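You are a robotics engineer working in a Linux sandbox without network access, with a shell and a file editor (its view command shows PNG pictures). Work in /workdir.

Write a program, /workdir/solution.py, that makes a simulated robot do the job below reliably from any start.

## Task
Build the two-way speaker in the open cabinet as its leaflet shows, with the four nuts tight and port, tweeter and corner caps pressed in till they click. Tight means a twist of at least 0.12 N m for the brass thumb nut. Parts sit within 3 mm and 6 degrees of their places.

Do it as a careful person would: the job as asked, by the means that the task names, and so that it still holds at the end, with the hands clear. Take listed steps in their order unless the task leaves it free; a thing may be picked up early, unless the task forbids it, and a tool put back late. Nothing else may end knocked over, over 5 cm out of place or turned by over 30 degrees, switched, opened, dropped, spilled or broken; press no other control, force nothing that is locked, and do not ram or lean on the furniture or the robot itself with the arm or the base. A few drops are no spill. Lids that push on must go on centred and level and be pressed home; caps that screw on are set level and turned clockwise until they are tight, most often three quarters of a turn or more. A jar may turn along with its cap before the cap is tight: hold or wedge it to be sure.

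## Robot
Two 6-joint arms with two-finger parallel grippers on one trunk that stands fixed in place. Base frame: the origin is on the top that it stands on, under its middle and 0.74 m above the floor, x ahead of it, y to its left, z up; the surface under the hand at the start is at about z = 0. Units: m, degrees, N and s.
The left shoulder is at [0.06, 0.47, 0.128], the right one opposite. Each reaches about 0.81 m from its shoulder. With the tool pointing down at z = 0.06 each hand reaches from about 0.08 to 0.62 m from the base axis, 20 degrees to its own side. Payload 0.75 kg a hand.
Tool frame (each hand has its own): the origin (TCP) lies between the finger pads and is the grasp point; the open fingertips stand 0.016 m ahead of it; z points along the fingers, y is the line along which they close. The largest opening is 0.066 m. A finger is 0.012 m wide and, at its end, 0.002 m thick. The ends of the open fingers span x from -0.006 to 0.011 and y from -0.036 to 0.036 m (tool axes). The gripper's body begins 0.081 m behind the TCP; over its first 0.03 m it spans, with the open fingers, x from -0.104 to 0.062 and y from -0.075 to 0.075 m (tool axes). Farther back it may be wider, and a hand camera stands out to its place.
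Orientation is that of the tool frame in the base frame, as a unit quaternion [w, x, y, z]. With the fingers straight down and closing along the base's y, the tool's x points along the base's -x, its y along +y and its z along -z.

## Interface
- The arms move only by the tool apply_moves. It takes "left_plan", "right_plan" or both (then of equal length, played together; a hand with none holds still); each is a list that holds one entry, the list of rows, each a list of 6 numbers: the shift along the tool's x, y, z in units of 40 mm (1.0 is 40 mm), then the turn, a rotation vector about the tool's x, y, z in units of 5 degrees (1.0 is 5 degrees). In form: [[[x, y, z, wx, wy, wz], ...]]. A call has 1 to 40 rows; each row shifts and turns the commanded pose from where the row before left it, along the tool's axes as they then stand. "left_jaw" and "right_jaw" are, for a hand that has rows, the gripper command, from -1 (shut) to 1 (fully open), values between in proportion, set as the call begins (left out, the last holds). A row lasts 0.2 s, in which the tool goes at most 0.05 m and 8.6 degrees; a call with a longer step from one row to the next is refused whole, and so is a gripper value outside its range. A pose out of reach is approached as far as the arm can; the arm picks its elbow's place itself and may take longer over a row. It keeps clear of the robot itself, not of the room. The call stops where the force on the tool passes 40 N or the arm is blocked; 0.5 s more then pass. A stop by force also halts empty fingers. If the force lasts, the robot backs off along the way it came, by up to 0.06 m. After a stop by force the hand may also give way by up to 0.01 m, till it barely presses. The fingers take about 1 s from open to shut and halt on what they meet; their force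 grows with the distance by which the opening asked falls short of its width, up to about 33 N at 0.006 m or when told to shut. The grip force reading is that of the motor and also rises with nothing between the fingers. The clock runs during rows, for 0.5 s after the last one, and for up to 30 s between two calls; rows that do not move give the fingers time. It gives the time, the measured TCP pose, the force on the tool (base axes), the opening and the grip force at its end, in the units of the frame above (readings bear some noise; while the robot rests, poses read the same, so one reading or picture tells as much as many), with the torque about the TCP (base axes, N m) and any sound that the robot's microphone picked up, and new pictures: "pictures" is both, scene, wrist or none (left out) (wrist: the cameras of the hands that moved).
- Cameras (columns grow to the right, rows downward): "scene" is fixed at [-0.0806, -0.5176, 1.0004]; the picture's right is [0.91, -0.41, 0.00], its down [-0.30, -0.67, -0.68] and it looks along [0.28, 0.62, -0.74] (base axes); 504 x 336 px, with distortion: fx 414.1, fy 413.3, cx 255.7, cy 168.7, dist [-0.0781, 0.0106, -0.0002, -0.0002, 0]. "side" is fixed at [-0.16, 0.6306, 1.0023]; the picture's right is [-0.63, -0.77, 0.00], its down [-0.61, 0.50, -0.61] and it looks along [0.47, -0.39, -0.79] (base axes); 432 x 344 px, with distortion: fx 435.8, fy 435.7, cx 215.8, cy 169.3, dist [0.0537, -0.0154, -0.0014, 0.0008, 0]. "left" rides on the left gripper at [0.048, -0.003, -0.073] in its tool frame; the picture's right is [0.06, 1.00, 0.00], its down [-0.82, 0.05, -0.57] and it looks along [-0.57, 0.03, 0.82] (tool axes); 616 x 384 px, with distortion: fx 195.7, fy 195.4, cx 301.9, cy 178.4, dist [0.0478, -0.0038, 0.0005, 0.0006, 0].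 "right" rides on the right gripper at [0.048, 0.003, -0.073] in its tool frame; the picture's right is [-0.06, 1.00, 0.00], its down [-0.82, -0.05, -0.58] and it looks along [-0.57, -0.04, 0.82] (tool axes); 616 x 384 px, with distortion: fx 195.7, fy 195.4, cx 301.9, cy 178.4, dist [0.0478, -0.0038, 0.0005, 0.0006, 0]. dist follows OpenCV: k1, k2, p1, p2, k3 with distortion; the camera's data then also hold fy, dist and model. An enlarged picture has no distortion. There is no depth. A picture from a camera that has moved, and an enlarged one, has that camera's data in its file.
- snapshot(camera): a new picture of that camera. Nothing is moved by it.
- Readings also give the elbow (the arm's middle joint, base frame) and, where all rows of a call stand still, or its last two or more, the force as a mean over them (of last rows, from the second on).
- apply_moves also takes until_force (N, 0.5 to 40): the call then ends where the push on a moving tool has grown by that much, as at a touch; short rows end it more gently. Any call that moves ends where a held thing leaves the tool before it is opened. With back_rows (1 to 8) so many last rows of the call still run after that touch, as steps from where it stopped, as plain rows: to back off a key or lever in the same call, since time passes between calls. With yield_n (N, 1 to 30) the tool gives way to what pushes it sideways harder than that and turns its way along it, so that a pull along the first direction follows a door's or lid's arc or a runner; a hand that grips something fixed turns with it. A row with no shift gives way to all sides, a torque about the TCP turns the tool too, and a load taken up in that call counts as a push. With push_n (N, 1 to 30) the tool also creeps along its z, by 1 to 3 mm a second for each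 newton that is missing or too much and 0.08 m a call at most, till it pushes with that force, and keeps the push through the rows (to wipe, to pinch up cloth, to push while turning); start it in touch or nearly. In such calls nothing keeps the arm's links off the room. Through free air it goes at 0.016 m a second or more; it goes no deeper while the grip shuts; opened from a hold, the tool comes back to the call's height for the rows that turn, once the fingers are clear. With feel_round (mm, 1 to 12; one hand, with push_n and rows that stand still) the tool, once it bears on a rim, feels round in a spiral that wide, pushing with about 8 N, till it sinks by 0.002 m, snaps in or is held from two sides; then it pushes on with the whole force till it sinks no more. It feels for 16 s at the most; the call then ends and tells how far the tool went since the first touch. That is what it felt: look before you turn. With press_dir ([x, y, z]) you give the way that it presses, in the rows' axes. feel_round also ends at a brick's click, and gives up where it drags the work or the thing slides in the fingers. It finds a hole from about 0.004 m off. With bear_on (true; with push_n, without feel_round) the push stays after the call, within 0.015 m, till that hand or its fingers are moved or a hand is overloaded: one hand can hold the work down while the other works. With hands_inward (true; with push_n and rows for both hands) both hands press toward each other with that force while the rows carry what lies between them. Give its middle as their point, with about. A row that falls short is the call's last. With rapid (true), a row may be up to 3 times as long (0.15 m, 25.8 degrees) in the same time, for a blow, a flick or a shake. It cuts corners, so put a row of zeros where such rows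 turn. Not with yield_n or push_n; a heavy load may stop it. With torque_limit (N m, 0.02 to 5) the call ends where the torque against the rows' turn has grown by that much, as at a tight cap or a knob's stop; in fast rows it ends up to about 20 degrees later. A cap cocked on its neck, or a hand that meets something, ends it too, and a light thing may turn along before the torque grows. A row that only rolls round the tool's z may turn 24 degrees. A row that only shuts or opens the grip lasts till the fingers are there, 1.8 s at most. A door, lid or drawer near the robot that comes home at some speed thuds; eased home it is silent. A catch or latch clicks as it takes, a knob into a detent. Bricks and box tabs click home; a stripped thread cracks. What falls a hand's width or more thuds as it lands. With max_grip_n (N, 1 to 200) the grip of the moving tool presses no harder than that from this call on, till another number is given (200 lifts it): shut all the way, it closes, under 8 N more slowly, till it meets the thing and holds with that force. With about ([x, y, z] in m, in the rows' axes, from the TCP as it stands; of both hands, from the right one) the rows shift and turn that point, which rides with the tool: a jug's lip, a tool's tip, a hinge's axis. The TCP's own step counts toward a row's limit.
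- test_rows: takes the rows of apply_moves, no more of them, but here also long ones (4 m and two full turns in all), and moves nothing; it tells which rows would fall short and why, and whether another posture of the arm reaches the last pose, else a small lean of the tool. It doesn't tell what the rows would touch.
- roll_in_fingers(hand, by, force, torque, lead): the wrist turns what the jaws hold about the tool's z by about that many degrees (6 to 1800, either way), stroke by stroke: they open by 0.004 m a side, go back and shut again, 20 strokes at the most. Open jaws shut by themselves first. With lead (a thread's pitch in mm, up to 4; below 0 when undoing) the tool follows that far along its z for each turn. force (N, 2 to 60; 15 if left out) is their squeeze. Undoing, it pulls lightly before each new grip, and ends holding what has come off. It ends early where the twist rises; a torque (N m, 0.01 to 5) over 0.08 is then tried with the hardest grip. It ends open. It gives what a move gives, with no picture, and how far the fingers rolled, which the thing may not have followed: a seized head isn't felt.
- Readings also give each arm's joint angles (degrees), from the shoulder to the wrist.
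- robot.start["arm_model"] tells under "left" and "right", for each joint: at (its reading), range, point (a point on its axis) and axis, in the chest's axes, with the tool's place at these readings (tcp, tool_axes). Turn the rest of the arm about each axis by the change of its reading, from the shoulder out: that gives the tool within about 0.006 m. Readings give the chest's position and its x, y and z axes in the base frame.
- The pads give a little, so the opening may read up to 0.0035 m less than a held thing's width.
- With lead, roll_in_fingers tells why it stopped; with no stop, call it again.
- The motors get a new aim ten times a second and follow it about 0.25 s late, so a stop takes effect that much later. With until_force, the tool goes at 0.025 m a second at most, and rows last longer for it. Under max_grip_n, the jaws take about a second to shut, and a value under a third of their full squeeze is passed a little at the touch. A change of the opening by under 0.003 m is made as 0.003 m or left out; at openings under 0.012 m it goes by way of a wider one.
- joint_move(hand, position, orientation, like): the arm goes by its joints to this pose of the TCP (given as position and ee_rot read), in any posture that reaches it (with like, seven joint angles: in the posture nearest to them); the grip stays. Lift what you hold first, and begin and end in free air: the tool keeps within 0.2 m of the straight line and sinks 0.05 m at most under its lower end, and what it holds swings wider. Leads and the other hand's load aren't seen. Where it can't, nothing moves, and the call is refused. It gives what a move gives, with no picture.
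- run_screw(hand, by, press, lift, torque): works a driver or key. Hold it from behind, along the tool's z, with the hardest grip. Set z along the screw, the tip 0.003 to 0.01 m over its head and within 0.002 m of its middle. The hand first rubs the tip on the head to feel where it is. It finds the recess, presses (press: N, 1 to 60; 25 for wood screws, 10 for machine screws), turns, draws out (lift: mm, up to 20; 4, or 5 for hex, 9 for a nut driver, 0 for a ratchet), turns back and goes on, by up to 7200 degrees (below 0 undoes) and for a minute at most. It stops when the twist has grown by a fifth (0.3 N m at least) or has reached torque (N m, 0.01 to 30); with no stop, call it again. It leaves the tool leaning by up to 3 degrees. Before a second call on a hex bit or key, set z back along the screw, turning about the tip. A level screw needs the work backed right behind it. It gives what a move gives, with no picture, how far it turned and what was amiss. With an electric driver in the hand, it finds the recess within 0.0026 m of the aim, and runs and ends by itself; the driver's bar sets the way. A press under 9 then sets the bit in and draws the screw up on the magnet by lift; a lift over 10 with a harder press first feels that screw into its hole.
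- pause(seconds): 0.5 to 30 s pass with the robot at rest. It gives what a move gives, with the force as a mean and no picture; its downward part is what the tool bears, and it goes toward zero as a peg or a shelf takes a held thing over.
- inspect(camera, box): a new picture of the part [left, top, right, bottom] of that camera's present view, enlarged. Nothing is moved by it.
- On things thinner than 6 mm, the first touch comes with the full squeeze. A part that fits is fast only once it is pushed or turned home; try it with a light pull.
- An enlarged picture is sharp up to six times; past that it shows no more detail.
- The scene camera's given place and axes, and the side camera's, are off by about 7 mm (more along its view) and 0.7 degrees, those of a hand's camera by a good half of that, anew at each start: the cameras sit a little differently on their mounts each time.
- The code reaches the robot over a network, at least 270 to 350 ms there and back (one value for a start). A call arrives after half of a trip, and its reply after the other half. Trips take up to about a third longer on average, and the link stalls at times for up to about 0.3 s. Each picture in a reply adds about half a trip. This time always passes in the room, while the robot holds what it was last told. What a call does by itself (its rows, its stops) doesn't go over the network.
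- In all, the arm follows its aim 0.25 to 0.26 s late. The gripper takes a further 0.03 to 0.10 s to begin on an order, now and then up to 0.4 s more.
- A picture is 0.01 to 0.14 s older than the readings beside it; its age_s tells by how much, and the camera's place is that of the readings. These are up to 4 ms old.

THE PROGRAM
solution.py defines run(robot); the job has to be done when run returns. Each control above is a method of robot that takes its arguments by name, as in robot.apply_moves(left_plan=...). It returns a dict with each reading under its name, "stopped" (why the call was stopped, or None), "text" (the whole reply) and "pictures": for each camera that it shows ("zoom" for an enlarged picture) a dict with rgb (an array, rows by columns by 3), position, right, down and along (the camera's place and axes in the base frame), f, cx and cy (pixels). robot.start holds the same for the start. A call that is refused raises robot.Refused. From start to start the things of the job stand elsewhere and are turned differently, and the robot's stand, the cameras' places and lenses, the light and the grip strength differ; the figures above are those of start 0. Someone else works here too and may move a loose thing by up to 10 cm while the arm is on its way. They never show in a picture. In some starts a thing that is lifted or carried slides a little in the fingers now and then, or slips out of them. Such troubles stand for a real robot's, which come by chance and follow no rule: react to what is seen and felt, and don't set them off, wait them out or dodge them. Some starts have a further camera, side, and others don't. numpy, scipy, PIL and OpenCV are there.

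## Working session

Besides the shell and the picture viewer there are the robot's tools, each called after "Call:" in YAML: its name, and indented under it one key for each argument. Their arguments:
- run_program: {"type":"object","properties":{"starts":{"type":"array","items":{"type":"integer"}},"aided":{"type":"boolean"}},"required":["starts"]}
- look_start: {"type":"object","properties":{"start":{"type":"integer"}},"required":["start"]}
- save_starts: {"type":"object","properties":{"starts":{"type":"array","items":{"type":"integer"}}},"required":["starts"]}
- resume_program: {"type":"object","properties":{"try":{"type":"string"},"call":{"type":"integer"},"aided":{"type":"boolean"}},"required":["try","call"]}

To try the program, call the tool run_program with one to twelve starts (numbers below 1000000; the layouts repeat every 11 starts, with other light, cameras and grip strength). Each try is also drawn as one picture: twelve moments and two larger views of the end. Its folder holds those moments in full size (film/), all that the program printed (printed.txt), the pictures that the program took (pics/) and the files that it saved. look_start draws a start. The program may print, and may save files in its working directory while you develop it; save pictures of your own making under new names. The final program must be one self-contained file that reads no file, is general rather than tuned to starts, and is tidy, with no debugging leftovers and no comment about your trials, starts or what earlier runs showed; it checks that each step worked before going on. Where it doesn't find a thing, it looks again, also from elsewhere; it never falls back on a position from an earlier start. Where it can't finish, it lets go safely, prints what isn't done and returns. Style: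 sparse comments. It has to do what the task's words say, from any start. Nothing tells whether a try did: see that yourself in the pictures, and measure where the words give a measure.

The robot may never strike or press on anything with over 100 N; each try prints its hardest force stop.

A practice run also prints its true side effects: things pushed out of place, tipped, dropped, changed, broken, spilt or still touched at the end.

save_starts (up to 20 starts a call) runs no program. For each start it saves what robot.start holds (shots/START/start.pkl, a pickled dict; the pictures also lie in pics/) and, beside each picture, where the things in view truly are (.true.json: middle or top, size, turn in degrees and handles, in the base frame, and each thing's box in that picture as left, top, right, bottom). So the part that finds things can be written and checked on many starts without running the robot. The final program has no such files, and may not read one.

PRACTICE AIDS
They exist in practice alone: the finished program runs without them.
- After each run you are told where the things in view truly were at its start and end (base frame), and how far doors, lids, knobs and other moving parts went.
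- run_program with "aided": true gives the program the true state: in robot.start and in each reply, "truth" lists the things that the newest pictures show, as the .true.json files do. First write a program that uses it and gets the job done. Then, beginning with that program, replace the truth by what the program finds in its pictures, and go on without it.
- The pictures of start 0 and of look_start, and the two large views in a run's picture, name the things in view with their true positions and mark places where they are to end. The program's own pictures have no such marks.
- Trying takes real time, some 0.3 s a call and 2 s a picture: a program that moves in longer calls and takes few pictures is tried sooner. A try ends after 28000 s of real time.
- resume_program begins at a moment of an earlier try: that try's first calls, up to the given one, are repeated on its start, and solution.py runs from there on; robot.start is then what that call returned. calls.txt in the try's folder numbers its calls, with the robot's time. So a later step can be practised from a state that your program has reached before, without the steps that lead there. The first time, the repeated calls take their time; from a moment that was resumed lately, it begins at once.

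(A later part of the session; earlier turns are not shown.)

```bash
cd /workdir && cat src/p3b_spots.py src/p4_bench.py
```

```text
# ---------------------------------------------------------------- finding things by their colours

# A paint is a range of lightness, red over green and green over blue, all as logarithms relative to the table.
WOOD = (-1.3, .05, .11), (.5, .25, .42)
DARK = (-9, -.2, -.3), (-.45, .02, -.04)
GREY = (-.5, -.17, -.32), (.5, -.03, -.11)
WHITE = (-.02, -.1, -.14), (.8, .02, -.025)
GREEN = (-1.5, -2, -.2), (.3, -.17, .6)
BRASS = (-1, -.12, .33), (.6, .21, 2)
ORANGE = (-1, .23, .1), (.6, 1, 2)
BEECH = (-.8, .11, .1), (.3, .23, .36)
GLARE = (.12, -.16, -.05), (.9, .2, .6)
SHADOW = (-9, -1, -1), (-.35, 1, 2)


def outline(shape, at=(0, 0), count=16):
    return rim(shape, 0, ANY, at, count)[:, :2]


HOLES = np.vstack([outline(33., WOOFER_HOLE), outline(10., TWEETER_HOLE, 8), outline(10., PORT_HOLE, 8)])

# A pattern is a list of terms: paints, whether they must be there or not, a height, and points at that height.
PATTERNS = {
    CABINET: [([WOOD], 1, 80, np.r_[outline((62, 102), count=48), outline((35, 70), count=24)]),
              ([WOOD], -1, 80, outline((84, 124), count=48))],
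    BOARD: [([GREEN], 1, 2, np.array([(x, y) for x in (-10, 0, 10) for y in (-24, 24)] +
                                     [(x, y) for x in (-42, 42) for y in (-8, 8)])),
            ([GREEN], -1, 2, outline((52, 34), count=32)), ([DARK, GREY], 1, 24, outline(11.))],
    BLOCK: [([WHITE], 1, 30, np.r_[outline((16, 28), count=24), outline((6, 16))]),
            ([WHITE], -1, 30, outline((29, 41), count=32))],
    BRACE: [([BEECH], 1, 30, outline((55, 2), count=48)), ([BEECH], -1, 30, outline((68, 24), count=48))],
    BAFFLE: [([DARK], 1, 20, np.r_[outline((65, 105), count=48), outline(46., WOOFER_HOLE)]), ([DARK], -1, 20, HOLES),
             ([DARK], -1, 20, outline((78, 118), count=48))],
    TWEETER: [([GREY], 1, 22, outline(20.)), ([DARK], 1, 25, outline(8.)), ([GREY], -1, 22, outline(33.))],
    PORT: [([DARK], 1, 48, np.r_[outline(18.), outline(13.)]), ([DARK], -1, 48, outline(27.))],
    WOOFER: [([BRASS], 1, 42, outline(26.)), ([DARK], 1, 49, outline(38.)),
             ([GREY], 1, 45, np.array([(a * x, b * y) for a in (-1, 1) for b in (-1, 1) for x, y in ((43, 30), (30, 43))]))],
    WASHER: [([ORANGE], 1, 5, outline(5.6)), ([ORANGE], -1, 5, outline(12.5))],
    NUT: [([BRASS, GLARE], 1, 12, outline(7.)), ([BRASS], -1, 12, outline(17.)), ([SHADOW, BRASS], 1, 12, np.zeros((1, 2)))],
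    CAP: [([GREY], 1, 13, np.r_[outline(6.), outline(2.5, count=4)]), ([GREY, DARK], -1, 13, outline(16.))],
}
WORKSPACE = (-20, -230), (730, 680)


def shades(colours):
    r, g, b = np.moveaxis(np.log(colours + 8), -1, 0)
    return np.stack([(r + g + b) / 3, r - g, g - b], -1)


def lattice(low, high, step):
    xs, ys = (np.arange(a, b, step, dtype=np.float32) for a, b in zip(low, high))
    return np.stack(np.meshgrid(xs, ys, np.float32(0), indexing="ij"), -1)[:, :, 0]


def table_shade(views):
    """The most common colour of the bench in these pictures."""
    grid = lattice((60, -200), (540, 420), 6)
    seen = []
    for view in views:
        X = app(inv(view.eye), grid)
        seen.append(shades(view.sample(view.project(X), .8))[view.shows(X)])
    seen = np.concatenate(seen)
    scaled = seen[::len(seen) // 1500 + 1] / [.22, .025, .035]
    near = norm(scaled[:, None] - scaled) < 1
    lit = scaled[:, 0] > np.median(scaled[:, 0]) - .5
    return scaled[near[(near.sum(1) * lit).argmax()]].mean(0) * [.22, .025, .035]


def spots(view, table, kind, area=WORKSPACE, lift=0., most=8):
    """Where the kind's pattern shows in a picture: scores up to 1 and poses, the best first."""
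    step = 2 if np.max(kind.shape) < 65 else 4
    margin = np.max(kind.shape) + 24
    low, high = np.array(area[0]) - margin, np.array(area[1]) + margin
    coarse = lattice(low, high, 20)
    coarse = coarse[view.shows(app(inv(view.eye), coarse + UP * lift))]
    if len(coarse) < 2:
        return []
    grid, layers = lattice(np.maximum(coarse.min(0)[:2] - 20, low), np.minimum(coarse.max(0)[:2] + 20, high), step), []
    for paints, sign, z, _ in PATTERNS[kind]:
        X = app(inv(view.eye), grid + UP * (z + lift))
        shade = shades(view.sample(view.project(X), .8)) - table
        inside = [(np.minimum(shade - low, high - shade) / (.1, .02, .025)).min(-1) for low, high in paints]
        layers.append((sign * np.clip(np.max(inside, 0), -1, 1) * view.shows(X)).astype(np.float32))
    yaws = np.arange(0, kind.period, min(6 / np.max(kind.shape), .2) * step / 2) if kind.period else [0.]
    scores = []
    for yaw in yaws:
        terms = []
        for layer, (_, _, _, points) in zip(layers, PATTERNS[kind]):
            cells = np.rint(points @ turn(2, yaw)[:2, :2].T / step).astype(int)
            reach = abs(cells).max()
            kernel = np.zeros((2 * reach + 1,) * 2, np.float32)
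            np.add.at(kernel, tuple((cells + reach).T), 1 / len(cells))
            terms.append(cv2.filter2D(layer, -1, kernel, borderType=cv2.BORDER_CONSTANT))
        scores.append((np.mean(terms, 0) + np.min(terms, 0)) / 2)
    best = np.max(scores, 0) * ((grid[..., :2] > area[0]) & (grid[..., :2] < area[1])).all(-1)
    found = []
    while len(found) < most and best.max() > .2:
        i, j = np.unravel_index(best.argmax(), best.shape)
        near = norm(grid - grid[i, j]) < 1.5 * np.min(kind.shape) + 8
        x, y, _ = grid[near & (best > best[i, j] - .04)].mean(0)
        found.append((best[i, j], flat(x, y, lift, yaws[np.argmax([score[i, j] for score in scores])])))
        best[near] = 0
    return found

# ---------------------------------------------------------------- moving and looking about the bench

GAZE = 12 * DEG
FIXTURES = [Thing(Kind("mast", 45., 900), flat(0, 0))] + [
    Thing(Kind("arm base", radius, height), flat(60, y)) for y in (-470, 470) for radius, height in ((100., 60), (70., 170))]


def hand_points(opening):
    """Points on the surface of the gripper, in the tool's frame: fingers, rail, cameras and wrist."""
    points = []
    for up in (0, 6, 13, 21, 30, 42, 55, 68, 82):
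        front, back = min(8.3 + .2 * up, 20), max(-1.8 - .45 * up, -31)
        points += [(x, side * (opening / 2 + y), TIP - up) for side in (-1, 1) for y in (0, min(1.6 + .46 * up, 28))
                   for x in (back, (back + front) / 2, front)]
    points += [(x, y, z) for x in (-22, 22) for y in (-80, -54, -27, 0, 27, 54, 80) for z in (-78, -102)]
    points += [(x, y, z) for x, z in ((-42, -83), (-62, -100), (-83, -91), (-104, -82), (-116, -107)) for y in (-22, 0, 22)]
    points += [(x, y, z) for x, z in ((42, -72), (53, -62), (66, -74)) for y in (-13, 13)]
    points += [(x, y, z) for x, y in outline(42., count=8) for z in (-130, -170, -215)]
    return np.array(points, float)


class Leaflet:
    """The tent card behind the cabinet. T is the middle of its front edge."""
    LEAN = 29 * DEG

    def __init__(self):
        self.T, self.half = flat(530, 240), 280.

    def distance(self, points):
        x, y, z = np.moveaxis(app(inv(self.T), points), -1, 0)
        beyond = np.stack([z * np.sin(self.LEAN) - x * np.cos(self.LEAN), abs(y) - self.half, z - 285])
        return norm(np.moveaxis(np.maximum(beyond, 0), 0, -1)) + np.minimum(beyond.max(0), 0)

    def find(self, views):
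        slope = turn(1, self.LEAN) @ UP
        edges = np.vstack([segment((0, -205, 1), (0, 205, 1), slope, -YELLOWER, 60)] +
                          [segment((0, y, 1), (0, y, 1) + 150 * slope, (0, -np.sign(y), 0), -YELLOWER, 25) for y in (-210, 210)])
        found = max((fit(views, lambda eye: edges, flat(x, y), [20, 20, .5, .002, .04, .03], 14)
                     for x in (535, 560) for y in range(150, 330, 20)), key=lambda found: found.count)
        log('leaflet', found.share, found.count, found.T[:3, 3], yaw_of(found.T) / DEG)
        if found.share > .35:
            self.T, self.half = found.T, 211.


class Bench:
    """Both arms, and what is known of the things around them."""

    def __init__(self, robot):
        self.robot = robot
        self.left, self.right = Arm(robot, "left"), Arm(robot, "right")
        self.cabinet = Thing(CABINET, np.eye(4))
        self.things, self.leaflet = [self.cabinet], Leaflet()
        self.fitted, self.scene_error = [], None

    def room(self, points, things):
        """Distance from each point to the nearest of these things and of the fixtures."""
        return np.min([thing.distance(points) for thing in [self.leaflet] + FIXTURES + things], 0)

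    def clearance(self, arm, poses, opening=None):
        points = hand_points(arm.opening if opening is None else opening)
        if arm.held:
            points = np.r_[points, arm.held.corners(arm.grip)]
        swept = np.array([app(T, points) for T in poses])
        return min(self.room(swept, self.things).min(), swept[..., 2].min())

    def raised(self, arm, T, height):
        above = shifted(T, UP * max(height - T[2, 3], 0))
        inward = -turn(2, arm.bearing(T[:3, 3]))[:, 0]
        for pull in range(0, 150, 6):
            if arm.reaches(shifted(above, pull * inward)):
                return shifted(above, pull * inward)
        return T

    def travel(self, arm, goal, **options):
        """Goes up as far as needed, across, and down to the goal."""
        start, best = arm.tool, None
        for height in (0, 70, 100, 130, 160, 190, 230, 280):
            a, b = self.raised(arm, start, height), self.raised(arm, goal, height)
            qa, qb = arm.joints(a), arm.joints(b)
            way = [arm.place(qa + (qb - qa) * t) for t in np.linspace(0, 1, 16)]
            length = sum(norm(A[:3, 3] - B[:3, 3]) for A, B in zip(way, way[1:]))
            swing = sum(norm(gap(A, B)[3:]) for A, B in zip(way, way[1:]))
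            spare = self.clearance(arm, way, max(arm.opening, options.get("opening", 0)))
            spare -= min(22, 3 + length / 4 + 30 * swing)
            if best is None or spare > best[0] + 1:
                best = spare, a, b, qa, qb, length, swing
            if spare > 0:
                break
        _, a, b, qa, qb, length, swing = best
        rows = int(max(length / (24 if arm.held else 32), swing / (5.8 * DEG))) + 2
        path = [arm.joints(T) for T in between(start, a, 20)] if norm(gap(start, a)) > 1 else []
        path += [qa + (qb - qa) * (t - np.sin(2 * np.pi * t) / 16) for t in np.arange(1, rows + 1) / rows]
        path += [arm.joints(T) for T in between(b, goal, 18)] if norm(gap(b, goal)) > 1 else []
        if arm.drive(path, **{"rest": 2, **options}):
            raise Setback(f"the {arm.side} arm was stopped on its way")

    def vantage(self, arm, target, distance, heading, lean=(0, 0)):
        """A pose from which the hand's camera looks at a point, as nearly from the wanted side as it can."""
        outward = turn(2, arm.bearing(target))[:, 0]
        for extra in np.arange(0, 62, 4) * DEG:
            for more in (0, 40, 80):
                ray = unit(np.r_[lean, -1] + np.tan(extra) * outward)
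                R = rot(unit(np.cross(-UP, ray)) * np.arccos(-ray[2])) @ downward(heading, GAZE)
                T = pose(target - (distance + more) * ray - R @ arm.mount[:3, 3], R)
                if arm.reaches(T, 4 * DEG) and self.clearance(arm, [T], FULL_OPENING) > 25:
                    return T
        return None

    def look(self, arm, points=None, margin=1.15):
        """A picture by the hand's camera (by the fixed one if there is no arm), enlarged round the points if there are any."""
        camera, box = arm.side if arm else "scene", None
        if points is not None:
            wide = View(self.robot.start["pictures"][camera])
            pixels = np.clip(wide.project(app(inv(arm.tool @ arm.mount if arm else wide.eye), points)), 0, wide.size)
            extent = wide.size * max(((pixels.max(0) - pixels.min(0)) * margin / wide.size).max(), 1 / 5.9)
            if extent[0] < .7 * wide.size[0]:
                corner = np.clip((pixels.max(0) + pixels.min(0) - extent) / 2, 0, wide.size - extent)
                box = [int(v) for v in np.r_[corner, corner + extent]]
        reply = self.robot.inspect(camera=camera, box=box) if box else self.robot.snapshot(camera=camera)
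        return View(next(iter(reply["pictures"].values())), arm)

    def park(self, arm):
        rest = pose((300, 480 * arm.sign, 250), downward(0))
        if norm(arm.tool[:3, 3] - rest[:3, 3]) > 30:
            self.travel(arm, rest)

    def use(self, arm):
        """Gets the other arm out of the way."""
        self.park(self.right if arm is self.left else self.left)

    # The readings are off by some degrees per joint. Pictures of the cabinet and of the fingers tell by how much.

    def calibration_poses(self, arm):
        target = app(self.cabinet.T, (0, 0, 70))
        bearing = arm.bearing(target)
        side, out = turn(2, bearing)[:2, 1], turn(2, bearing)[:2, 0]
        if arm is self.left:
            plan = [(0, 280, 0, 0), (-65, 210, .25, 0), (-140, 200, 0, -.2), (-80, 270, -.3, .2), (0, 180, 0, -.15),
                    (70, 230, -.25, .15), (140, 200, .1, 0), (60, 200, .3, .35)]
        else:
            plan = [(0, 340, 0, .3), (-70, 300, .3, .5), (-125, 300, -.3, .8), (0, 420, -.4, 1.2), (70, 290, -.3, .5),
                    (125, 320, .3, .8), (20, 250, .1, 1.1)]
        poses = [self.vantage(arm, target, distance, bearing + roll * DEG, a * side + b * out)
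                 for roll, distance, a, b in plan]
        return [T for T in poses if T is not None]

    def calibrate(self):
        for attempt in range(3):
            sightings = []
            for arm in (self.left, self.right):
                self.sight_cabinet(arm, sightings)
                self.park(arm)
            for dropped in range(3):
                counts = [sum(view.arm is arm and not own for view, own, _ in sightings)
                          for arm in (self.left, self.right)]
                if counts[0] < 6 or counts[1] < 4:
                    break
                misfits = self.adjust(sightings)
                if misfits.max() < 5:
                    return
                del sightings[misfits.argmax()]
            self.find_cabinet()
        raise Trouble("the arms could not be calibrated on the cabinet")

    def sight_cabinet(self, arm, sightings):
        good = 0
        for number, T in enumerate(self.calibration_poses(arm)):
            self.travel(arm, T, opening=(66, 30, 66, 48)[number % 4], pictures="wrist")
            wide = View(arm.reply["pictures"][arm.side], arm)
            fingers = locate([wide], finger_edges(arm.opening), np.eye(4), [2, 2, 4, .01, .01, .02], 2,
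                             [inv(arm.mount)])
            if fingers.share > .6:
                sightings.append((wide, True, Fit(inv(arm.mount) @ fingers.T, information=fingers.information)))
            doubt = (1, .4, .25, .15)[min(good, 3)]
            found = self.free_fit(wide, self.cabinet.T, doubt)
            if found.share < .6 and doubt < 1:
                found = self.free_fit(wide, self.cabinet.T, 1)
            if found.share < .6:
                continue
            close = self.look(arm, self.cabinet.corners(wide.eye @ found.T), 1.05)
            found = fit([close], cabinet_edges, found.T, [9, 9, 9, .1, .1, .1], 2, [np.eye(4)])
            log('cal', arm.side, number, 'fingers', round(fingers.share, 2), 'cab', round(found.share, 2), found.count)
            if found.share > .6:
                sightings.append((close, False, found))
                good += 1
                if good < 4:
                    self.adjust(sightings)

    def free_fit(self, view, guess, doubt):
        """The cabinet in the camera's frame, with little trust in where the camera is."""
        spread = np.array([22, 22, 10, .07, .07, .08]) * doubt
        fits = [locate([view], cabinet_edges, guess @ flat(0, 0, 0, half), spread, 5, [inv(view.eye)])
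                for half in ((0, np.pi) if doubt == 1 else (0,))]
        fits = [fit([view], cabinet_edges, inv(view.eye) @ f.T, [30, 30, 30, .2, .2, .2], 3, [np.eye(4)]) for f in fits]
        return max(fits, key=lambda found: found.count)

    def adjust(self, sightings):
        """Solves for both arms' errors and the cabinet's pose. Returns each sighting's misfit."""
        arms = [self.left, self.right]
        floor = np.diag(np.array([.25, .25, .25, .07 * DEG, .07 * DEG, .07 * DEG]) ** 2)
        terms = []
        for view, own, found in sightings:
            scatter = np.linalg.inv(found.information + np.diag([1e-3] * 3 + [10] * 3)) + floor
            terms.append((arms.index(view.arm), view.q, own, found.T, np.linalg.cholesky(np.linalg.inv(scatter)).T))
        view, _, found = next(sighting for sighting in sightings if not sighting[1])
        standing = levelled(view.eye @ found.T)
        per_arm = np.r_[np.array([.8, .4, .4, 3, 3, 3]) * DEG, 5, 5, 1, .2 * DEG, .2 * DEG, 0, 4, 4, 6, [.5 * DEG] * 3]
        spread = np.r_[per_arm, per_arm, 300, 300, 0, 0, 0, 1]

        def apply(x):
            x = x * spread
            for arm, own in zip(arms, x[:36].reshape(2, 3, 6)):
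                arm.offset, arm.mount = own[0], nudged(arm.stated_mount, own[2])
                arm.base = nudged(pose(arm.shoulder), own[1]) @ pose(-arm.shoulder)
            self.cabinet.T = nudged(standing, x[36:])

        def misfit(x):
            apply(x)
            out = [x]
            for k, q, own, seen, weight in terms:
                arm = arms[k]
                out.append(weight @ gap(seen, inv(arm.mount) if own else inv(arm.place(q) @ arm.mount) @ self.cabinet.T))
            return np.concatenate(out)

        answer = least_squares(misfit, np.zeros(len(spread)), method="lm", ftol=1e-4)
        apply(answer.x)
        misfits = norm(answer.fun[len(spread):].reshape(-1, 6))
        log('adj', misfits.max(), self.cabinet.T[:3, 3], yaw_of(self.cabinet.T) / DEG)
        return misfits
```

```bash
cd /workdir && cat src/p5_scout.py src/p6_hands.py
```

```text
# ---------------------------------------------------------------- keeping track of the parts

SURVEY = {"right": [(90, -90), (260, -90), (430, -90), (600, -90)],
          "left": [(80, 190), (230, 160), (380, 160), (520, 180), (490, 450), (340, 450), (190, 450)]}


def lying_spread(kind, doubt):
    """How far a part on the bench may be from a guess. The baffle can lie tipped on its rest."""
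    if kind is BAFFLE:
        return np.array([doubt, doubt, doubt / 2, .008 * doubt, .008 * doubt, .01 * doubt])
    return np.array([doubt, doubt, .5, .002, .002, .025 * doubt if kind.period else .001])


class Scout(Bench):
    def loose(self, kind):
        return [thing for thing in self.things if thing.kind is kind]

    def missing(self, kind):
        held = [arm.held for arm in (self.left, self.right) if arm.held]
        return kind.count - sum(thing.kind is kind for thing in self.things + self.fitted + held)

    def find_cabinet(self):
        cameras = [name for name in ("scene", "side") if name in self.robot.start["pictures"]]
        for needed in (.6, .25):
            views = [View(self.robot.snapshot(camera=name)["pictures"][name]) for name in cameras]
            found = [spot for view in views for spot in spots(view, table_shade([view]), CABINET, most=1)]
            score, T = max(found, key=lambda spot: spot[0], default=(0, None))
            if score > needed:
                self.cabinet.T = T
                return
            for arm in (self.left, self.right):
                self.travel(arm, pose((330, 600 * arm.sign, 280), downward(0)))
        raise Trouble("the cabinet was not found")

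    def overview(self, arm, target, heading=0., lean=(0, 0)):
        T = self.vantage(arm, np.r_[target[:2], 0], 370, heading, lean)
        if T is None:
            return []
        self.use(arm)
        self.travel(arm, T, **({} if arm.held else {"opening": FULL_OPENING}))
        view = View(self.robot.inspect(camera=arm.side, box=[162, 0, 442, 175])["pictures"]["zoom"], arm)
        keep('s', view)
        return [view]

    def survey(self, lean=(0, 0)):
        views = []
        for arm in (self.right, self.left):
            own = [view for target in SURVEY[arm.side] for view in self.overview(arm, target, 0, lean)]
            if arm.table is None:
                arm.table = table_shade(own)
            views += own
        self.leaflet.find([view for view in views if view.shows(app(inv(view.eye), [(550, y, 0) for y in range(0, 500, 50)])).any()])
        self.things = [self.cabinet]
        for kind in KIT:
            self.identify(kind, views)

    def identify(self, kind, views):
        """Adds the missing parts of a kind that these pictures show."""
        wanted = self.missing(kind)
        if wanted <= 0:
            return
        lift = 12 if kind is BAFFLE else 0
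        hits = [(score, shifted(T, UP * lift), view) for view in views for score, T in spots(view, view.arm.table, kind)
                if score > (.3 if kind is BAFFLE else .45)]
        places = []
        for score, T, view in sorted(hits, key=lambda hit: -hit[0]):
            middle = np.r_[T[:2, 3], 15]
            if any(thing.distance(middle) < 1 + (thing.kind.height < 15) * 12 for thing in self.things):
                continue
            place = next((p for p in places if norm(p[0][1][:2, 3] - T[:2, 3]) < np.min(kind.shape) + 8), None)
            if place is None:
                places.append([(score, T, view)])
            else:
                place.append((score, T, view))
        verdicts = []
        for place in places[:wanted + 6]:
            fits = []
            for score, T, view in place[:3]:
                found = locate([view], kind.edges, T, lying_spread(kind, 8 if lift else 3), 4 if lift else 2)
                fits.append((found.share, found.T, view))
                if found.share > .75:
                    break
            share, T, view = max(fits, key=lambda entry: entry[0])
            if share > .5:
                verdicts.append((2 * place[0][0] + share, Thing(kind, T, view)))
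            if sum(merit > 2.6 for merit, _ in verdicts) >= wanted:
                break
        verdicts.sort(key=lambda verdict: -verdict[0])
        log('identify', kind.name, [(round(float(m), 2), t.T[:2, 3].round(0)) for m, t in verdicts])
        self.things += [thing for _, thing in verdicts[:wanted]]

    def search(self, kind, near=None):
        """Looks for a part that is missing: near where it was, then all over the bench."""
        wanted = len(self.loose(kind)) + 1
        if near is not None:
            arm = self.left if near[1] > 40 else self.right
            for lean in ((0, 0), (.35, 0), (-.3, .3), (0, -.4)):
                self.identify(kind, self.overview(arm, near, 0, lean))
                if len(self.loose(kind)) >= wanted:
                    return
        for lean in ((0, 0), (.3, .25)):
            self.survey(lean)
            if self.loose(kind):
                return
        raise Trouble(f"no {kind.name} was found")

    def sight(self, arm, thing, doubt=4.):
        """Takes a close look at a loose part. Says whether it is still there."""
        view = self.look(arm, thing.corners(margin=2 * doubt), 1)
        found = locate([view], thing.kind.edges, thing.T, lying_spread(thing.kind, doubt))
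        keep('sight', view, T=found.T, kind=thing.kind.name)
        log('sight', thing.kind.name, found.share, found.count, gap(thing.T, found.T)[:3])
        if found.share > .55:
            thing.T = found.T
        return found.share > .55

    # The speaker is followed by the edges of the cabinet or, once that is shut, of its front.

    def has(self, kind):
        return any(thing.kind is kind for thing in self.fitted)

    def speaker_edges(self, eye):
        if self.has(BAFFLE):
            front = [thing for thing in self.fitted if thing.kind in (TWEETER, PORT, WOOFER)]
            edges = [rim((70., 110.), FRONT, -YELLOWER, count=96, trim=4)]
            edges += [rim(radius, FRONT, YELLOWER, at, count) for kind, radius, at, count in
                      ((WOOFER, 40., WOOFER_HOLE, 48), (TWEETER, 17.5, TWEETER_HOLE, 24), (PORT, 16.4, PORT_HOLE, 24))
                      if not self.has(kind)]
            edges = np.vstack(edges + [moved(plain(thing.kind.edges), thing.T)(eye) for thing in front])
            edges = edges[edges[:, 2] > FRONT - 1]
            blockers = [thing for thing in self.fitted if thing.kind in (NUT, WASHER, CAP)]
        else:
            edges, blockers = cabinet_edges(eye), self.fitted
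        for thing in blockers:
            top = thing.T[2, 3] + (2 if thing.kind is BOARD else thing.kind.height)
            edges = beside(edges, eye, np.add(thing.kind.shape, 3.), top, thing.T[:2, 3])
        foot = rim((70., 110.), 0, -LIGHTER, count=80, trim=4)
        return np.vstack([edges, foot[facing(foot, eye) & (norm(eye[:2]) > 250)]])

    def comb(self, view, guess, stray, free=.003):
        """Searches a picture for the speaker, up to stray mm from the guess."""
        step = min(stray, 17)
        spread = [step, step, 200 * free, free, free, .008 * step]
        shifts = lattice([-stray + step] * 2, [stray] * 2, 2 * step).reshape(-1, 3)
        return max((locate([view], self.speaker_edges, shifted(guess, shift), spread, 3) for shift in shifts),
                   key=lambda found: found.count)

    def sight_speaker(self, arm, stray=0):
        """Says whether the hand's camera finds the speaker where it was thought to be."""
        view, guess = self.look(arm), levelled(self.cabinet.T)
        if arm.held:
            view.hide(arm.held.corners(view.tool @ arm.grip, 1))
        found = fit([view], self.speaker_edges, guess, [2.5, 2.5, .8, .004, .004, .015], 2.5)
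        if found.share < .7:
            found = self.comb(view, guess, stray or 7)
        keep('speaker', view, T=found.T, fitted=[(t.kind.name, t.T) for t in self.fitted])
        log('speaker', found.share, found.count, gap(guess, found.T)[:3], gap(guess, found.T)[3:] / DEG)
        if found.share > (.6 if stray else .5) and found.count > (40 if stray else 24):
            self.cabinet.T = found.T
            return True
        return False

    # The fixed camera is too far off to tell where the speaker is, but it tells well how far it has moved.

    def watch(self, stray, free=2e-4):
        arm, error = self.left, np.eye(4) if self.scene_error is None else self.scene_error
        guess = error @ levelled(self.cabinet.T)
        view = self.look(None, self.cabinet.corners(guess, stray + 12), 1)
        view.hide(app(error @ arm.tool, hand_points(arm.opening)))
        if arm.held:
            view.hide(arm.held.corners(error @ arm.tool @ arm.grip))
        found = self.comb(view, guess, stray, free)
        keep('speaker', view, T=found.T, fitted=[(t.kind.name, t.T) for t in self.fitted])
        log('watch', stray, found.share, found.count, gap(guess, found.T)[:3], gap(guess, found.T)[3:] / DEG)
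        return found.T if found.share > .5 and found.count > 40 else None

    def mark_speaker(self):
        seen = self.watch(51, .015) if self.scene_error is None else self.watch(3)
        if seen is not None:
            self.scene_error = seen @ inv(levelled(self.cabinet.T))

    def follow_speaker(self):
        """Says whether the fixed camera finds the speaker."""
        for stray in (5, 119) if self.scene_error is not None else ():
            seen = self.watch(stray)
            if seen is not None:
                self.cabinet.T = levelled(inv(self.scene_error) @ seen)
                return True
        return False

    def find_speaker(self):
        """Looks for the speaker from high up, with the hand whose view is free."""
        self.follow_speaker()
        arm = self.right if self.left.held and self.left.held.kind in (BAFFLE, WOOFER) else self.left
        for turned, lean in ((0, (0, 0)), (0, (.3, .3)), (-1, (-.3, 0))):
            top = app(self.cabinet.T, (0, 0, 80))
            T = self.vantage(arm, top, 270, arm.bearing(top) + turned, lean)
            if T is None:
                continue
            self.use(arm)
            self.travel(arm, T)
            if self.sight_speaker(arm, 119):
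                return self.use(self.left)
        raise Trouble("the cabinet was lost from sight")

# ---------------------------------------------------------------- taking and putting down

PAD = 3.
HOVER = 32.


def pad_point(kind):
    """The point between the fingertips that goes to the part's hold. A nut has to be on the wrist's axis."""
    return np.array([0 if kind is NUT else PAD, 0, TIP])


def open_width(kind):
    return min(kind.width + (14 if kind is BLOCK else 10), FULL_OPENING)


def backed(T, by):
    return shifted(T, -by * T[:3, 2])


class Grasp:
    """A way to take a part: the turn about its upright, a skew of the fingers, and their lean."""

    def __init__(self, arm, spin, skew=0., pitch=0.):
        self.arm, self.spin, self.skew, self.pitch = arm, spin, skew, pitch
        self.cost, self.room = 0., 0.

    def tool(self, kind, T):
        hold = T @ (flat(0, 0, 0, self.spin) @ kind.hold if kind is not BAFFLE else kind.hold @ flat(0, 0, 0, self.spin))
        R = hold[:3, :3] @ downward(self.skew, self.pitch)
        lift = max(np.sin(self.pitch) * -(8.2 - PAD), np.sin(self.pitch) * (PAD + 1.8), 0) if kind is WASHER else 0
        return pose(hold[:3, 3] + lift * UP - R @ pad_point(kind), R)


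class Hands(Scout):
    def strain(self, arm, poses):
        """How awkward these poses are for the arm; infinite if it can't take one of them."""
        if not all(arm.reaches(T, 2 * DEG) for T in poses):
            return np.inf
        q = arm.joints(poses[0])
        return abs(q[5]) + abs(q[3]) + 4 * max(50 * DEG - q[2], 0) + 4 * max(25 * DEG - q[4], 0)

    def hand_room(self, T, opening, ignore):
        points = hand_points(opening)
        swept = np.array([app(backed(T, by), points) for by in (0, 12, HOVER)])
        near = [thing for thing in self.things if thing not in ignore and thing.distance(T[:3, 3]) < 230]
        return min(self.room(swept, near).min(), swept[0, points[:, 2] < -30, 2].min())

    def clutter(self, thing, T):
        """The share of the ground under the fingertips that didn't look like bare bench."""
        if thing.view is None or thing.kind.hold[2, 3] > 18 or thing.kind is BAFFLE:
            return 0.
        half = open_width(thing.kind) / 2
        points = app(T, [(x, side * (half + y), TIP) for x in (-3, 3, 9) for y in (1, 5) for side in (-1, 1)])
        X = app(inv(thing.view.eye), np.c_[points[:, :2], np.full(len(points), 10)])
        shade = shades(thing.view.sample(thing.view.project(X)[None], .8)[0]) - thing.view.arm.table
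        return np.mean((abs(shade[:, 1:]) > (.08, .13)).any(1) & thing.view.shows(X))

    def best_grasp(self, thing, arms, pitches, skews=(0,)):
        kind, grasps = thing.kind, []
        for arm in arms:
            for spin in (0, np.pi) if kind is BAFFLE else kind.turns():
                for skew in skews if kind.period else (0,):
                    for pitch in pitches:
                        grasp = Grasp(arm, spin, skew * DEG, pitch * DEG)
                        T = grasp.tool(kind, thing.T)
                        grasp.cost = self.strain(arm, [T, shifted(T, 7 * UP), backed(T, HOVER)])
                        if grasp.cost == np.inf:
                            continue
                        grasp.room = self.hand_room(T, open_width(kind), [thing])
                        grasp.cost += 1.2 * max(7 - grasp.room, 0) + abs(pitch) / 8 + abs(skew) / 6
                        grasp.cost += 8 * self.clutter(thing, T)
                        grasp.cost += 5 * sum(norm(rotvec(R.T @ T[:3, :3])) < .5 for R in thing.failed)
                        grasps.append(grasp)
        return min(grasps, key=lambda grasp: grasp.cost, default=None)

    def plan_grasp(self, thing):
        """The left hand takes the part upright if it can. If not, either hand takes it as it can."""
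        grasp = self.best_grasp(thing, [self.left], [0])
        if grasp is None or grasp.room < 2.5:
            others = self.best_grasp(thing, [self.left, self.right], [0, -12, 12, -24, 24, -33, 33, -40, 40, -46, 46, -52],
                                     (0, -12, 12, -24, 24))
            grasp = others or grasp
        if grasp is None:
            raise Trouble(f"the {thing.kind.name} is out of reach")
        return grasp

    def take(self, thing, grasp):
        """Picks a part up. Says whether the hand holds it."""
        arm, kind = grasp.arm, thing.kind
        self.use(arm)
        self.travel(arm, backed(grasp.tool(kind, thing.T), HOVER), opening=open_width(kind))
        before = thing.T
        if not self.sight(arm, thing):
            self.things.remove(thing)
            self.search(kind, thing.T[:3, 3])
            return False
        if norm(thing.T[:2, 3] - before[:2, 3]) > 5:
            return False
        T = grasp.tool(kind, thing.T)
        depth = kind.height - kind.hold[2, 3] if kind is not BAFFLE else 7
        arm.line(backed(T, depth + 6), 8, rest=1)
        miss = arm.settle(T, pad_point(kind), 1., min(depth + 1, 6), 3)
        high = (app(arm.tool, pad_point(kind)) - app(T, pad_point(kind)))[2]
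        log('take', kind.name, arm.side, 'spin', grasp.spin / DEG, 'pitch', grasp.pitch / DEG, 'room', grasp.room, 'miss', miss, 'high', high)
        if miss > 3.5 or high > 2.5:
            thing.failed.append(T[:3, :3])
            arm.line(backed(T, HOVER))
            return False
        grip = inv(arm.tool) @ thing.T
        arm.jaws(0)
        log('shut', arm.opening, arm.reply[arm.side + '_finger_force'])
        hold = app(grip, kind.hold[:3, 3])
        arm.grip = shifted(grip, [0, -hold[1], 0])
        if grasp.skew:
            arm.grip = inv(Grasp(arm, grasp.spin, 0, grasp.pitch).tool(kind, thing.T)) @ thing.T
        if not kind.period:
            arm.grip = arm.grip @ flat(0, 0, 0, grasp.spin)
        if self.grips(arm, kind):
            arm.held = thing
            self.things.remove(thing)
            arm.line(shifted(arm.tool, 7 * UP), 4)
            arm.line(self.raised(arm, arm.tool, arm.tool[2, 3] + 22), 10, rest=1)
            if self.grips(arm, kind) and self.sight_held(arm, 2.):
                return True
            arm.line(shifted(T, UP), 6)
            self.things.append(thing)
            arm.held = None
        thing.failed.append(T[:3, :3])
        arm.jaws(open_width(kind))
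        arm.line(backed(T, HOVER))
        return False

    def grips(self, arm, kind):
        return -(12 if kind is BLOCK else 5) < arm.opening - kind.width < 2.5

    def sight_held(self, arm, doubt=1.):
        """Measures how the part sits in the fingers. It may have slid, or swung about the line between them."""
        thing, frames = arm.held, [inv(arm.mount)]
        model = plain(thing.kind.edges)
        view = self.look(arm, thing.corners(arm.tool @ arm.grip, 2 * doubt), 1)
        spread = np.array([.8, .8, .5, .025, .025, .012 if thing.kind.period else .001]) * doubt
        found = fit([view], model, arm.grip, spread, 1.5 * doubt, frames)
        if found.share < .7:
            swings = [pose((PAD, 0, TIP - 2), turn(1, angle * DEG)) @ pose((-PAD, 0, 2 - TIP))
                      for angle in (0, -10, 10, -22, 22, -36, 36)]
            others = [locate([view], model, swing @ arm.grip, np.maximum(spread, [3, 3, 3, .05, .05, 0]), 2, frames)
                      for swing in swings]
            other = max(others, key=lambda entry: entry.share)
            found = other if other.share > found.share + .1 else found
        keep('held', view, grip=found.T, guess=arm.grip, kind=thing.kind.name)
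        log('held', thing.kind.name, found.share, found.count, gap(arm.grip, found.T)[:3], gap(arm.grip, found.T)[3:] / DEG)
        if found.share > .5:
            arm.grip = found.T
        return found.share > .5

    def check_held(self, arm):
        if not (self.grips(arm, arm.held.kind) and self.sight_held(arm)):
            raise Setback(f"the {arm.held.kind.name} is not where it was in the fingers")

    def let_go(self, arm, opening):
        arm.jaws(opening)
        arm.held = None

    def set_down(self, arm):
        """Puts the held part on a free place where the left hand can take it upright."""
        thing, best = arm.held, (np.inf, None)
        grid = lattice((110, -90), (480, 230), 20).reshape(-1, 3)
        room = self.room(grid + 4 * UP, self.things) - np.max(thing.kind.shape)
        room = np.minimum(room, self.cabinet.distance(grid + 4 * UP) - 80)
        cost = np.maximum(35 - room, 0) / 3 + np.maximum(norm(grid[:, :2] - self.left.shoulder[:2]) - 480, 0) / 25
        for k in np.argsort(cost)[:40]:
            for yaw in np.arange(0, 360, 30) * DEG:
                T = flat(*grid[k, :2], 0, yaw)
                tool = T @ inv(arm.grip)
                total = cost[k] + self.strain(arm, [tool, shifted(tool, 25 * UP)])
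                if total < best[0]:
                    total += max(8 - self.hand_room(tool, open_width(thing.kind), []), 0)
                    best = min(best, (total, T), key=lambda entry: entry[0])
        if best[1] is None:
            raise Trouble("there is no free place on the bench")
        T = best[1]
        self.travel(arm, shifted(T, 22 * UP) @ inv(arm.grip))
        self.sight_held(arm)
        if arm.opening < 3:
            raise Setback(f"the {thing.kind.name} is gone from the fingers")
        arm.line(shifted(T, 4 * UP) @ inv(arm.grip), 6)
        arm.line(shifted(T, -.7 * UP) @ inv(arm.grip), 1.5)
        rest = arm.tool @ arm.grip
        log('set down', thing.kind.name, rest[:3, 3])
        self.let_go(arm, open_width(thing.kind))
        self.things.append(Thing(thing.kind, levelled(rest)))
        arm.line(backed(arm.tool, HOVER), 10)

    def recover(self):
        """Empties the hands after a setback, and looks for what has fallen."""
        for arm in (self.left, self.right):
            thing = arm.held
            arm.jaws(0 if thing else arm.opening)
            if thing and arm.opening > 3:
                self.set_down(arm)
            elif thing:
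                arm.held = None
                self.search(thing.kind, arm.tool[:3, 3])

    def fetch(self, kind):
        """Gets a part of this kind into the left hand."""
        for attempt in range(10):
            if not self.loose(kind):
                self.search(kind)
            thing = min(self.loose(kind), key=lambda thing: norm(thing.T[:2, 3] - self.left.shoulder[:2]))
            grasp = self.plan_grasp(thing)
            if self.take(thing, grasp):
                if grasp.arm is self.left and not (grasp.pitch or grasp.skew):
                    return
                self.set_down(grasp.arm)
        raise Trouble(f"the {kind.name} could not be picked up")
```

```bash
cd /workdir && cat src/p7_build.py dev/devlog.py dev/full.py build.sh
```

```text
# ---------------------------------------------------------------- the job

class Seat:
    """A part's place in the cabinet's frame.

    The part starts to go in when it is entry above that place, and sinks by itself till it is rest above it."""

    def __init__(self, kind, T, entry, rest=0., lean=0., post=None):
        self.kind, self.T, self.entry, self.rest, self.lean, self.post = kind, T, entry, rest, lean, post


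def on_posts(kind, z, entry, rest, places, post):
    """Seats that are turned so that the fingers close square to the diagonal, where they have room."""
    middle = np.mean(places, 0)
    return [Seat(kind, flat(x, y, z, np.arctan2(np.sign(y - middle[1]), np.sign(x - middle[0]))), entry, rest, post=post)
            for x, y in places]


SEATS = ([Seat(BOARD, flat(0, -48, 13.4), 7.1)] +
         [Seat(BLOCK, flat(26 * side, 60, 9), 5.6, lean=-7 * side * DEG) for side in (-1, 1)] +
         [Seat(BRACE, flat(0, 12, 48), 30.5), Seat(BAFFLE, flat(0, 0, 80.4), 16.6),
          Seat(TWEETER, flat(*TWEETER_HOLE, 74.5), 14.3, 1.3), Seat(PORT, flat(*PORT_HOLE, 49.3), 39.5, 1.3),
          Seat(WOOFER, flat(*WOOFER_HOLE, 47.2), 18.8)] +
         on_posts(WASHER, 92.4, 15.6, 0, STUDS, stud_edges) + on_posts(NUT, 97.4, 10.6, 4.3, STUDS, stud_edges) +
         on_posts(CAP, 89.6, 7.4, 1.3, PINS, pin_edges))
PROBES = [(0, 0, 0), (0, 0, 0), (1.4, 0, 0), (-1.4, 0, 0), (0, 1.4, 0), (0, -1.4, 0)]
STROKE = 150 * DEG
TIGHT = .22


class Builder(Hands):
    def aim(self, seat, spin, height):
        """The left hand's pose that holds the part this high above its seat."""
        lean = pose(UP * BLOCK.shape[0] * abs(np.sin(seat.lean)), turn(1, seat.lean))
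        return self.cabinet.T @ shifted(seat.T, height * UP) @ lean @ flat(0, 0, 0, spin) @ inv(self.left.grip)

    def best_spin(self, seat, heights):
        def cost(spin):
            poses = [self.aim(seat, spin, height) for height in heights]
            camera = app(inv(self.cabinet.T) @ poses[0], (50, 0, 0))
            return self.strain(self.left, poses) + .5 * norm(camera[:2]) / 100

        spin = min(seat.kind.turns(np.pi), key=cost)
        if cost(spin) == np.inf:
            raise Setback(f"the place of the {seat.kind.name} is out of reach")
        return spin

    def sight_post(self, seat):
        """Takes the aim from the stud or pin itself."""
        arm, foot = self.left, self.cabinet.T @ flat(*seat.T[:2, 3])
        view = self.look(arm, app(foot, [(x, y, z) for x, y in outline(8.) for z in (90, 108)]))
        view.hide(arm.held.corners(view.tool @ arm.grip))
        found = locate([view], seat.post, foot, [1.2, 1.2, .05, 2e-4, 2e-4, 1e-3], 1)
        keep('post', view, T=found.T, post=seat.post.__name__)
        log('post', found.share, found.count, gap(foot, found.T)[:3])
        if found.share > .7 and found.count > 20:
            self.cabinet.T = shifted(self.cabinet.T, found.T[:3, 3] - foot[:3, 3])

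    def line_up(self, seat):
        """Looks at the part in the hand and at the speaker. Says whether the hand is still over the seat."""
        arm, before = self.left, self.cabinet.T
        self.check_held(arm)
        if tilt_of(arm.grip @ pose(R=downward(0))) > 9 * DEG:
            raise Setback(f"the {seat.kind.name} hangs askew in the fingers")
        if seat.kind in (BAFFLE, WOOFER):
            if not self.follow_speaker() and self.scene_error is not None:
                self.scene_error = None
                self.find_speaker()
                return False
        elif not self.sight_speaker(arm):
            self.find_speaker()
            return False
        if seat.post:
            self.sight_post(seat)
        return norm(app(self.cabinet.T, seat.T[:3, 3]) - app(before, seat.T[:3, 3])) < 8

    def hover(self, seat):
        """Brings the held part over its seat. Returns the spin at which it is to go in."""
        arm = self.left
        above = max(self.cabinet.height + 10 - seat.T[2, 3], seat.entry + (18 if seat.post else 10))
        for attempt in range(4):
            spin = self.best_spin(seat, (0, above))
            self.travel(arm, self.aim(seat, spin, above) @ pose((-10 if seat.post else 0, 0, 0)))
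            if self.line_up(seat):
                break
        else:
            raise Setback(f"the {seat.kind.name} could not be lined up with its place")
        if above > seat.entry + 25:
            arm.line(self.aim(seat, spin, above - 4), 4)
            arm.line(self.aim(seat, spin, seat.entry + 10), 9, rest=1)
            self.check_held(arm)
            if seat.kind is not WOOFER:
                self.sight_speaker(arm)
        elif seat.post:
            arm.line(self.aim(seat, spin, seat.entry + 10), 6)
        return spin

    def lower(self, seat, spin, height, pace):
        """Lowers the part, which may touch. Returns how far above that height it stays."""
        arm, goal = self.left, self.aim(seat, spin, height)
        arm.line(goal, pace, rest=1, free=False)
        miss = (inv(self.cabinet.T) @ arm.tool @ arm.grip - inv(self.cabinet.T) @ goal @ arm.grip)[:3, 3]
        log('lower', height, miss, arm.reply['left_ft_force'], arm.opening)
        return miss[2]

    def start_in(self, seat, spin):
        """A part that misses its way in is either held up or tipped in the fingers."""
        arm, grip = self.left, self.left.grip
        arm.settle(self.aim(seat, spin, seat.entry + 1), grip[:3, 3], .8, 5, 2)
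        if self.lower(seat, spin, seat.entry - 6, 1.) > 3.2 or not self.sight_held(arm):
            return False
        return tilt_of(inv(grip) @ arm.grip) < 4 * DEG and gap(grip, arm.grip)[2] < 2

    def sink(self, seat, spin, height):
        """Says whether the part goes down as far as it should by itself."""
        lag, end = 0, seat.rest - 2
        while height > end and lag < 4.5:
            height = max(height - 12, end)
            lag = self.lower(seat, spin, height, 2.5)
        return height + lag < seat.rest + 2.3

    def insert(self, seat):
        arm = self.left
        for probe in PROBES:
            spin = self.hover(seat)
            self.cabinet.T = self.cabinet.T @ pose(probe)
            if self.start_in(seat, spin) and self.sink(seat, spin, seat.entry - 6):
                return spin
            log('not in')
            arm.relax()
            arm.line(shifted(arm.tool, UP * (seat.T[2, 3] + seat.entry + 8 - (arm.tool @ arm.grip)[2, 3])), 4)
            self.cabinet.T = self.cabinet.T @ inv(pose(probe))
        raise Setback(f"the {seat.kind.name} would not go in")

    def press_home(self):
        """Presses harder and harder till there is a click."""
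        arm = self.left

        def clicked():
            return "snap" in arm.sounds or "click" in arm.sounds

        for step in range(8):
            if clicked() or arm.press(5, 3, 1):
                break
            log('press', app(inv(self.cabinet.T), (arm.tool @ arm.grip)[:3, 3]), arm.reply['left_ft_force'], arm.opening)
        return clicked()

    def tighten(self):
        """Turns a snug nut on in small steps. Far past tight, the fingers would slide off it."""
        arm, twists = self.left, []
        for step in range(12):
            arm.roll(5 * DEG, 6 * DEG)
            twists.append(arm.reply["left_moment"][2])
            if step and (np.mean(twists[-2:]) > TIGHT or sum(twist > .16 for twist in twists) > 5):
                log('tight', twists)
                return True
        log('not tight', twists)
        return False

    def screw_on(self, seat):
        """Runs the nut down stroke by stroke. Says whether it is tight."""
        arm = self.left
        arm.held, snug = None, False
        for stroke in range(16):
            if snug and self.tighten():
                return True
            stopped = arm.roll(max(arm.q[5] + STROKE, DEG), 20 * DEG, torque_limit=.09)
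            snug = bool(stopped) or arm.reply["left_moment"][2] > .14
            arm.jaws(NUT.width + 9)
            arm.roll(arm.q[5] - STROKE, 23 * DEG)
            goal = self.cabinet.T @ seat.T @ pose((0, 0, 5.5 + TIP))
            miss = app(inv(goal), arm.tool[:3, 3])
            log('stroke', stroke, snug, miss)
            if norm(miss[:2]) > 2.2 or abs(miss[2]) > 2.7:
                arm.line(pose(goal[:3, 3], downward(yaw_of(arm.tool @ pose(R=downward(0))))), 1.5, rest=1)
            arm.jaws(0)
            if not self.grips(arm, NUT):
                break
        return False

    def inspect_seat(self, seat, spin):
        """Where the part has come to lie, seen from its place; None if it isn't near it."""
        arm = self.left
        if not self.sight_speaker(arm):
            self.find_speaker()
            self.travel(arm, self.aim(seat, spin, HOVER))
            self.sight_speaker(arm)
        guess = self.cabinet.T @ seat.T @ flat(0, 0, 0, spin)
        view = self.look(arm, Thing(seat.kind, guess).corners(margin=5), 1)
        spread = [1.5, 1.5, 2, .03, .03, .02 if seat.kind.period else .001]
        found = locate([view], plain(seat.kind.edges), guess, spread)
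        keep('seat', view, T=found.T, kind=seat.kind.name, cab=self.cabinet.T)
        log('seat', seat.kind.name, found.share, found.count, gap(guess, found.T)[:3], gap(guess, found.T)[3:] / DEG)
        return inv(guess) @ found.T if found.share > .45 else None

    def mount(self, seat):
        arm, thing = self.left, self.left.held
        arm.sounds = ""
        spin = self.insert(seat)
        for attempt in range(3):
            fast = self.screw_on(seat) if seat.kind is NUT else not seat.rest or self.press_home()
            if seat.kind is not NUT:
                arm.relax()
            self.let_go(arm, min(max(arm.opening, seat.kind.width - 2) + 9, FULL_OPENING))
            arm.line(shifted(arm.tool, UP * HOVER), 8, rest=1)
            self.fitted.append(Thing(seat.kind, seat.T))
            self.cabinet.height = 110 if self.has(BAFFLE) else CABINET.height
            off = self.inspect_seat(seat, spin)
            if fast and off is not None and norm(off[:3, 3]) < 3 and norm(rotvec(off[:3, :3])) < 5 * DEG:
                return
            self.fitted.pop()
            log('NOT SEATED', fast)
            if off is None or norm(off[:2, 3]) > 3:
                break
            arm.settle(self.aim(seat, spin, off[2, 3]), drop=12, tries=2)
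            arm.jaws(0)
            arm.held = thing
            if not (self.grips(arm, seat.kind) and self.sink(seat, spin, max(off[2, 3], seat.rest))):
                break
        raise Setback(f"the {seat.kind.name} did not come to sit in its place")

    def install(self, seat):
        for attempt in range(6):
            try:
                if attempt:
                    self.recover()
                    self.find_speaker()
                if seat.kind in (BAFFLE, WOOFER):
                    self.mark_speaker()
                self.fetch(seat.kind)
                return self.mount(seat)
            except Setback as setback:
                log('SETBACK', setback)
                trouble = setback
        raise Trouble(str(trouble))

    def prepare(self):
        self.find_cabinet()
        self.calibrate()
        self.mark_speaker()
        self.survey()

    def withdraw(self):
        """Puts down whatever is held and takes the hands away."""
        for arm in (self.left, self.right):
            if arm.held and arm.opening > 3:
                self.set_down(arm)
            arm.held = None
            self.park(arm)


import pickle, time, traceback, os
np.set_printoptions(precision=2, suppress=True, linewidth=200)
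_LOG = open('log.txt', 'a')
_T0 = time.time()
_N = dict(keep=0, calls=0, t=0.)
def log(*a):
    print('[%d %.0fs]' % (_N['calls'], _N['t']), *[round(float(v), 2) if isinstance(v, (float, np.floating)) else v for v in a], file=_LOG, flush=True)
def keep(name, view, **more):
    a = view.arm
    d = dict(jpg=cv2.imencode('.png', view.image)[1], f=view.f, centre=view.centre, k=view.k, stated=view.stated, eye=view.eye, screens=view.screens, **more)
    if a: d.update(side=a.side, opening=view.opening, mount=a.mount, offset=a.offset, base=a.base, stated_mount=a.stated_mount, table=a.table)
    os.makedirs('k', exist_ok=True)
    pickle.dump(d, open('k/%04d_%s.pkl' % (_N['calls'], name), 'wb'))
class Spy:
    def __init__(self, robot): self._r = robot; self.start = robot.start; self.Refused = robot.Refused
    def __getattr__(self, name):
        def call(**k):
            r = getattr(self._r, name)(**k); _N['calls'] += 1; _N['t'] = r.get('time', _N['t'])
            extra = {key: v for key, v in r.items() if not key.startswith(('left', 'right', 'chest')) and not key.startswith(('stopped in', 'stops so')) and key not in ('time', 'pictures', 'text', 'truth') and v}
            if extra: log('  ~', name, str(extra)[:400])
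            return r
        return call
def save_state(B, tag):
    arms = {a.side: dict(base=a.base, offset=a.offset, mount=a.mount, stated_mount=a.stated_mount, command=a.command, table=a.table, grip=a.grip, held=a.held and a.held.kind.name, mount_samples=a.mount_samples[:8]) for a in (B.left, B.right)}
    os.makedirs('st', exist_ok=True)
    pickle.dump(dict(arms=arms, leaflet=B.leaflet.__dict__, things=[(t.kind.name, t.T) for t in B.things], fitted=[(t.kind.name, t.T) for t in B.fitted], scene_error=B.scene_error, calls=_N['calls'], pics=B.robot.start['pictures']), open('st/%04d_%s.pkl' % (_N['calls'], tag), 'wb'))
    log('=== state', tag, 'wall', round(time.time() - _T0))
def load_state(B, f):
    d = pickle.load(open(f, 'rb')); names = {k.name: k for k in KIT + [CABINET]}
    for a in (B.left, B.right):
        s = d['arms'][a.side]; a.__dict__.update(s); a.held = s['held'] and Thing(names[s['held']], np.eye(4))
    B.leaflet.__dict__.update(d['leaflet']); B.things = [Thing(names[n], T) for n, T in d['things']]; B.cabinet = B.things[0]
    B.fitted = [Thing(names[n], T) for n, T in d['fitted']]; B.scene_error = d.get('scene_error'); B.cabinet.height = 110 if B.has(BAFFLE) else 97; _N['calls'] = d['calls']
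def resumed(robot, f):
    f = __import__('glob').glob('/workdir/runs/' + f)[0]
    start = dict(robot.pause(seconds=.5)); start['pictures'] = pickle.load(open(f, 'rb'))['pics']; robot.start = start
    B = Builder(robot); load_state(B, f); _N['calls'] += 1
    return B
def run(robot):
    try: main(Spy(robot))
    except Exception: log(traceback.format_exc()[-900:]); print('EXC')
def main(robot):
    import glob
    if robot.start.get('time', 0) > 1: B = resumed(robot, open('/workdir/dev/resume.txt').read().strip())
    else:
        B = Builder(robot); B.prepare(); save_state(B, 'survey')
    try:
        for seat in SEATS[len(B.fitted):]:
            B.install(seat); save_state(B, seat.kind.name.split()[-1])
        print('DONE')
    except Trouble as t:
        log('TROUBLE', t); print('TROUBLE', len(B.fitted), t)
    B.withdraw()
#!/bin/bash
cd /workdir; cat src/p*.py dev/devlog.py dev/$1.py > solution.py; python3 -m py_compile solution.py
```

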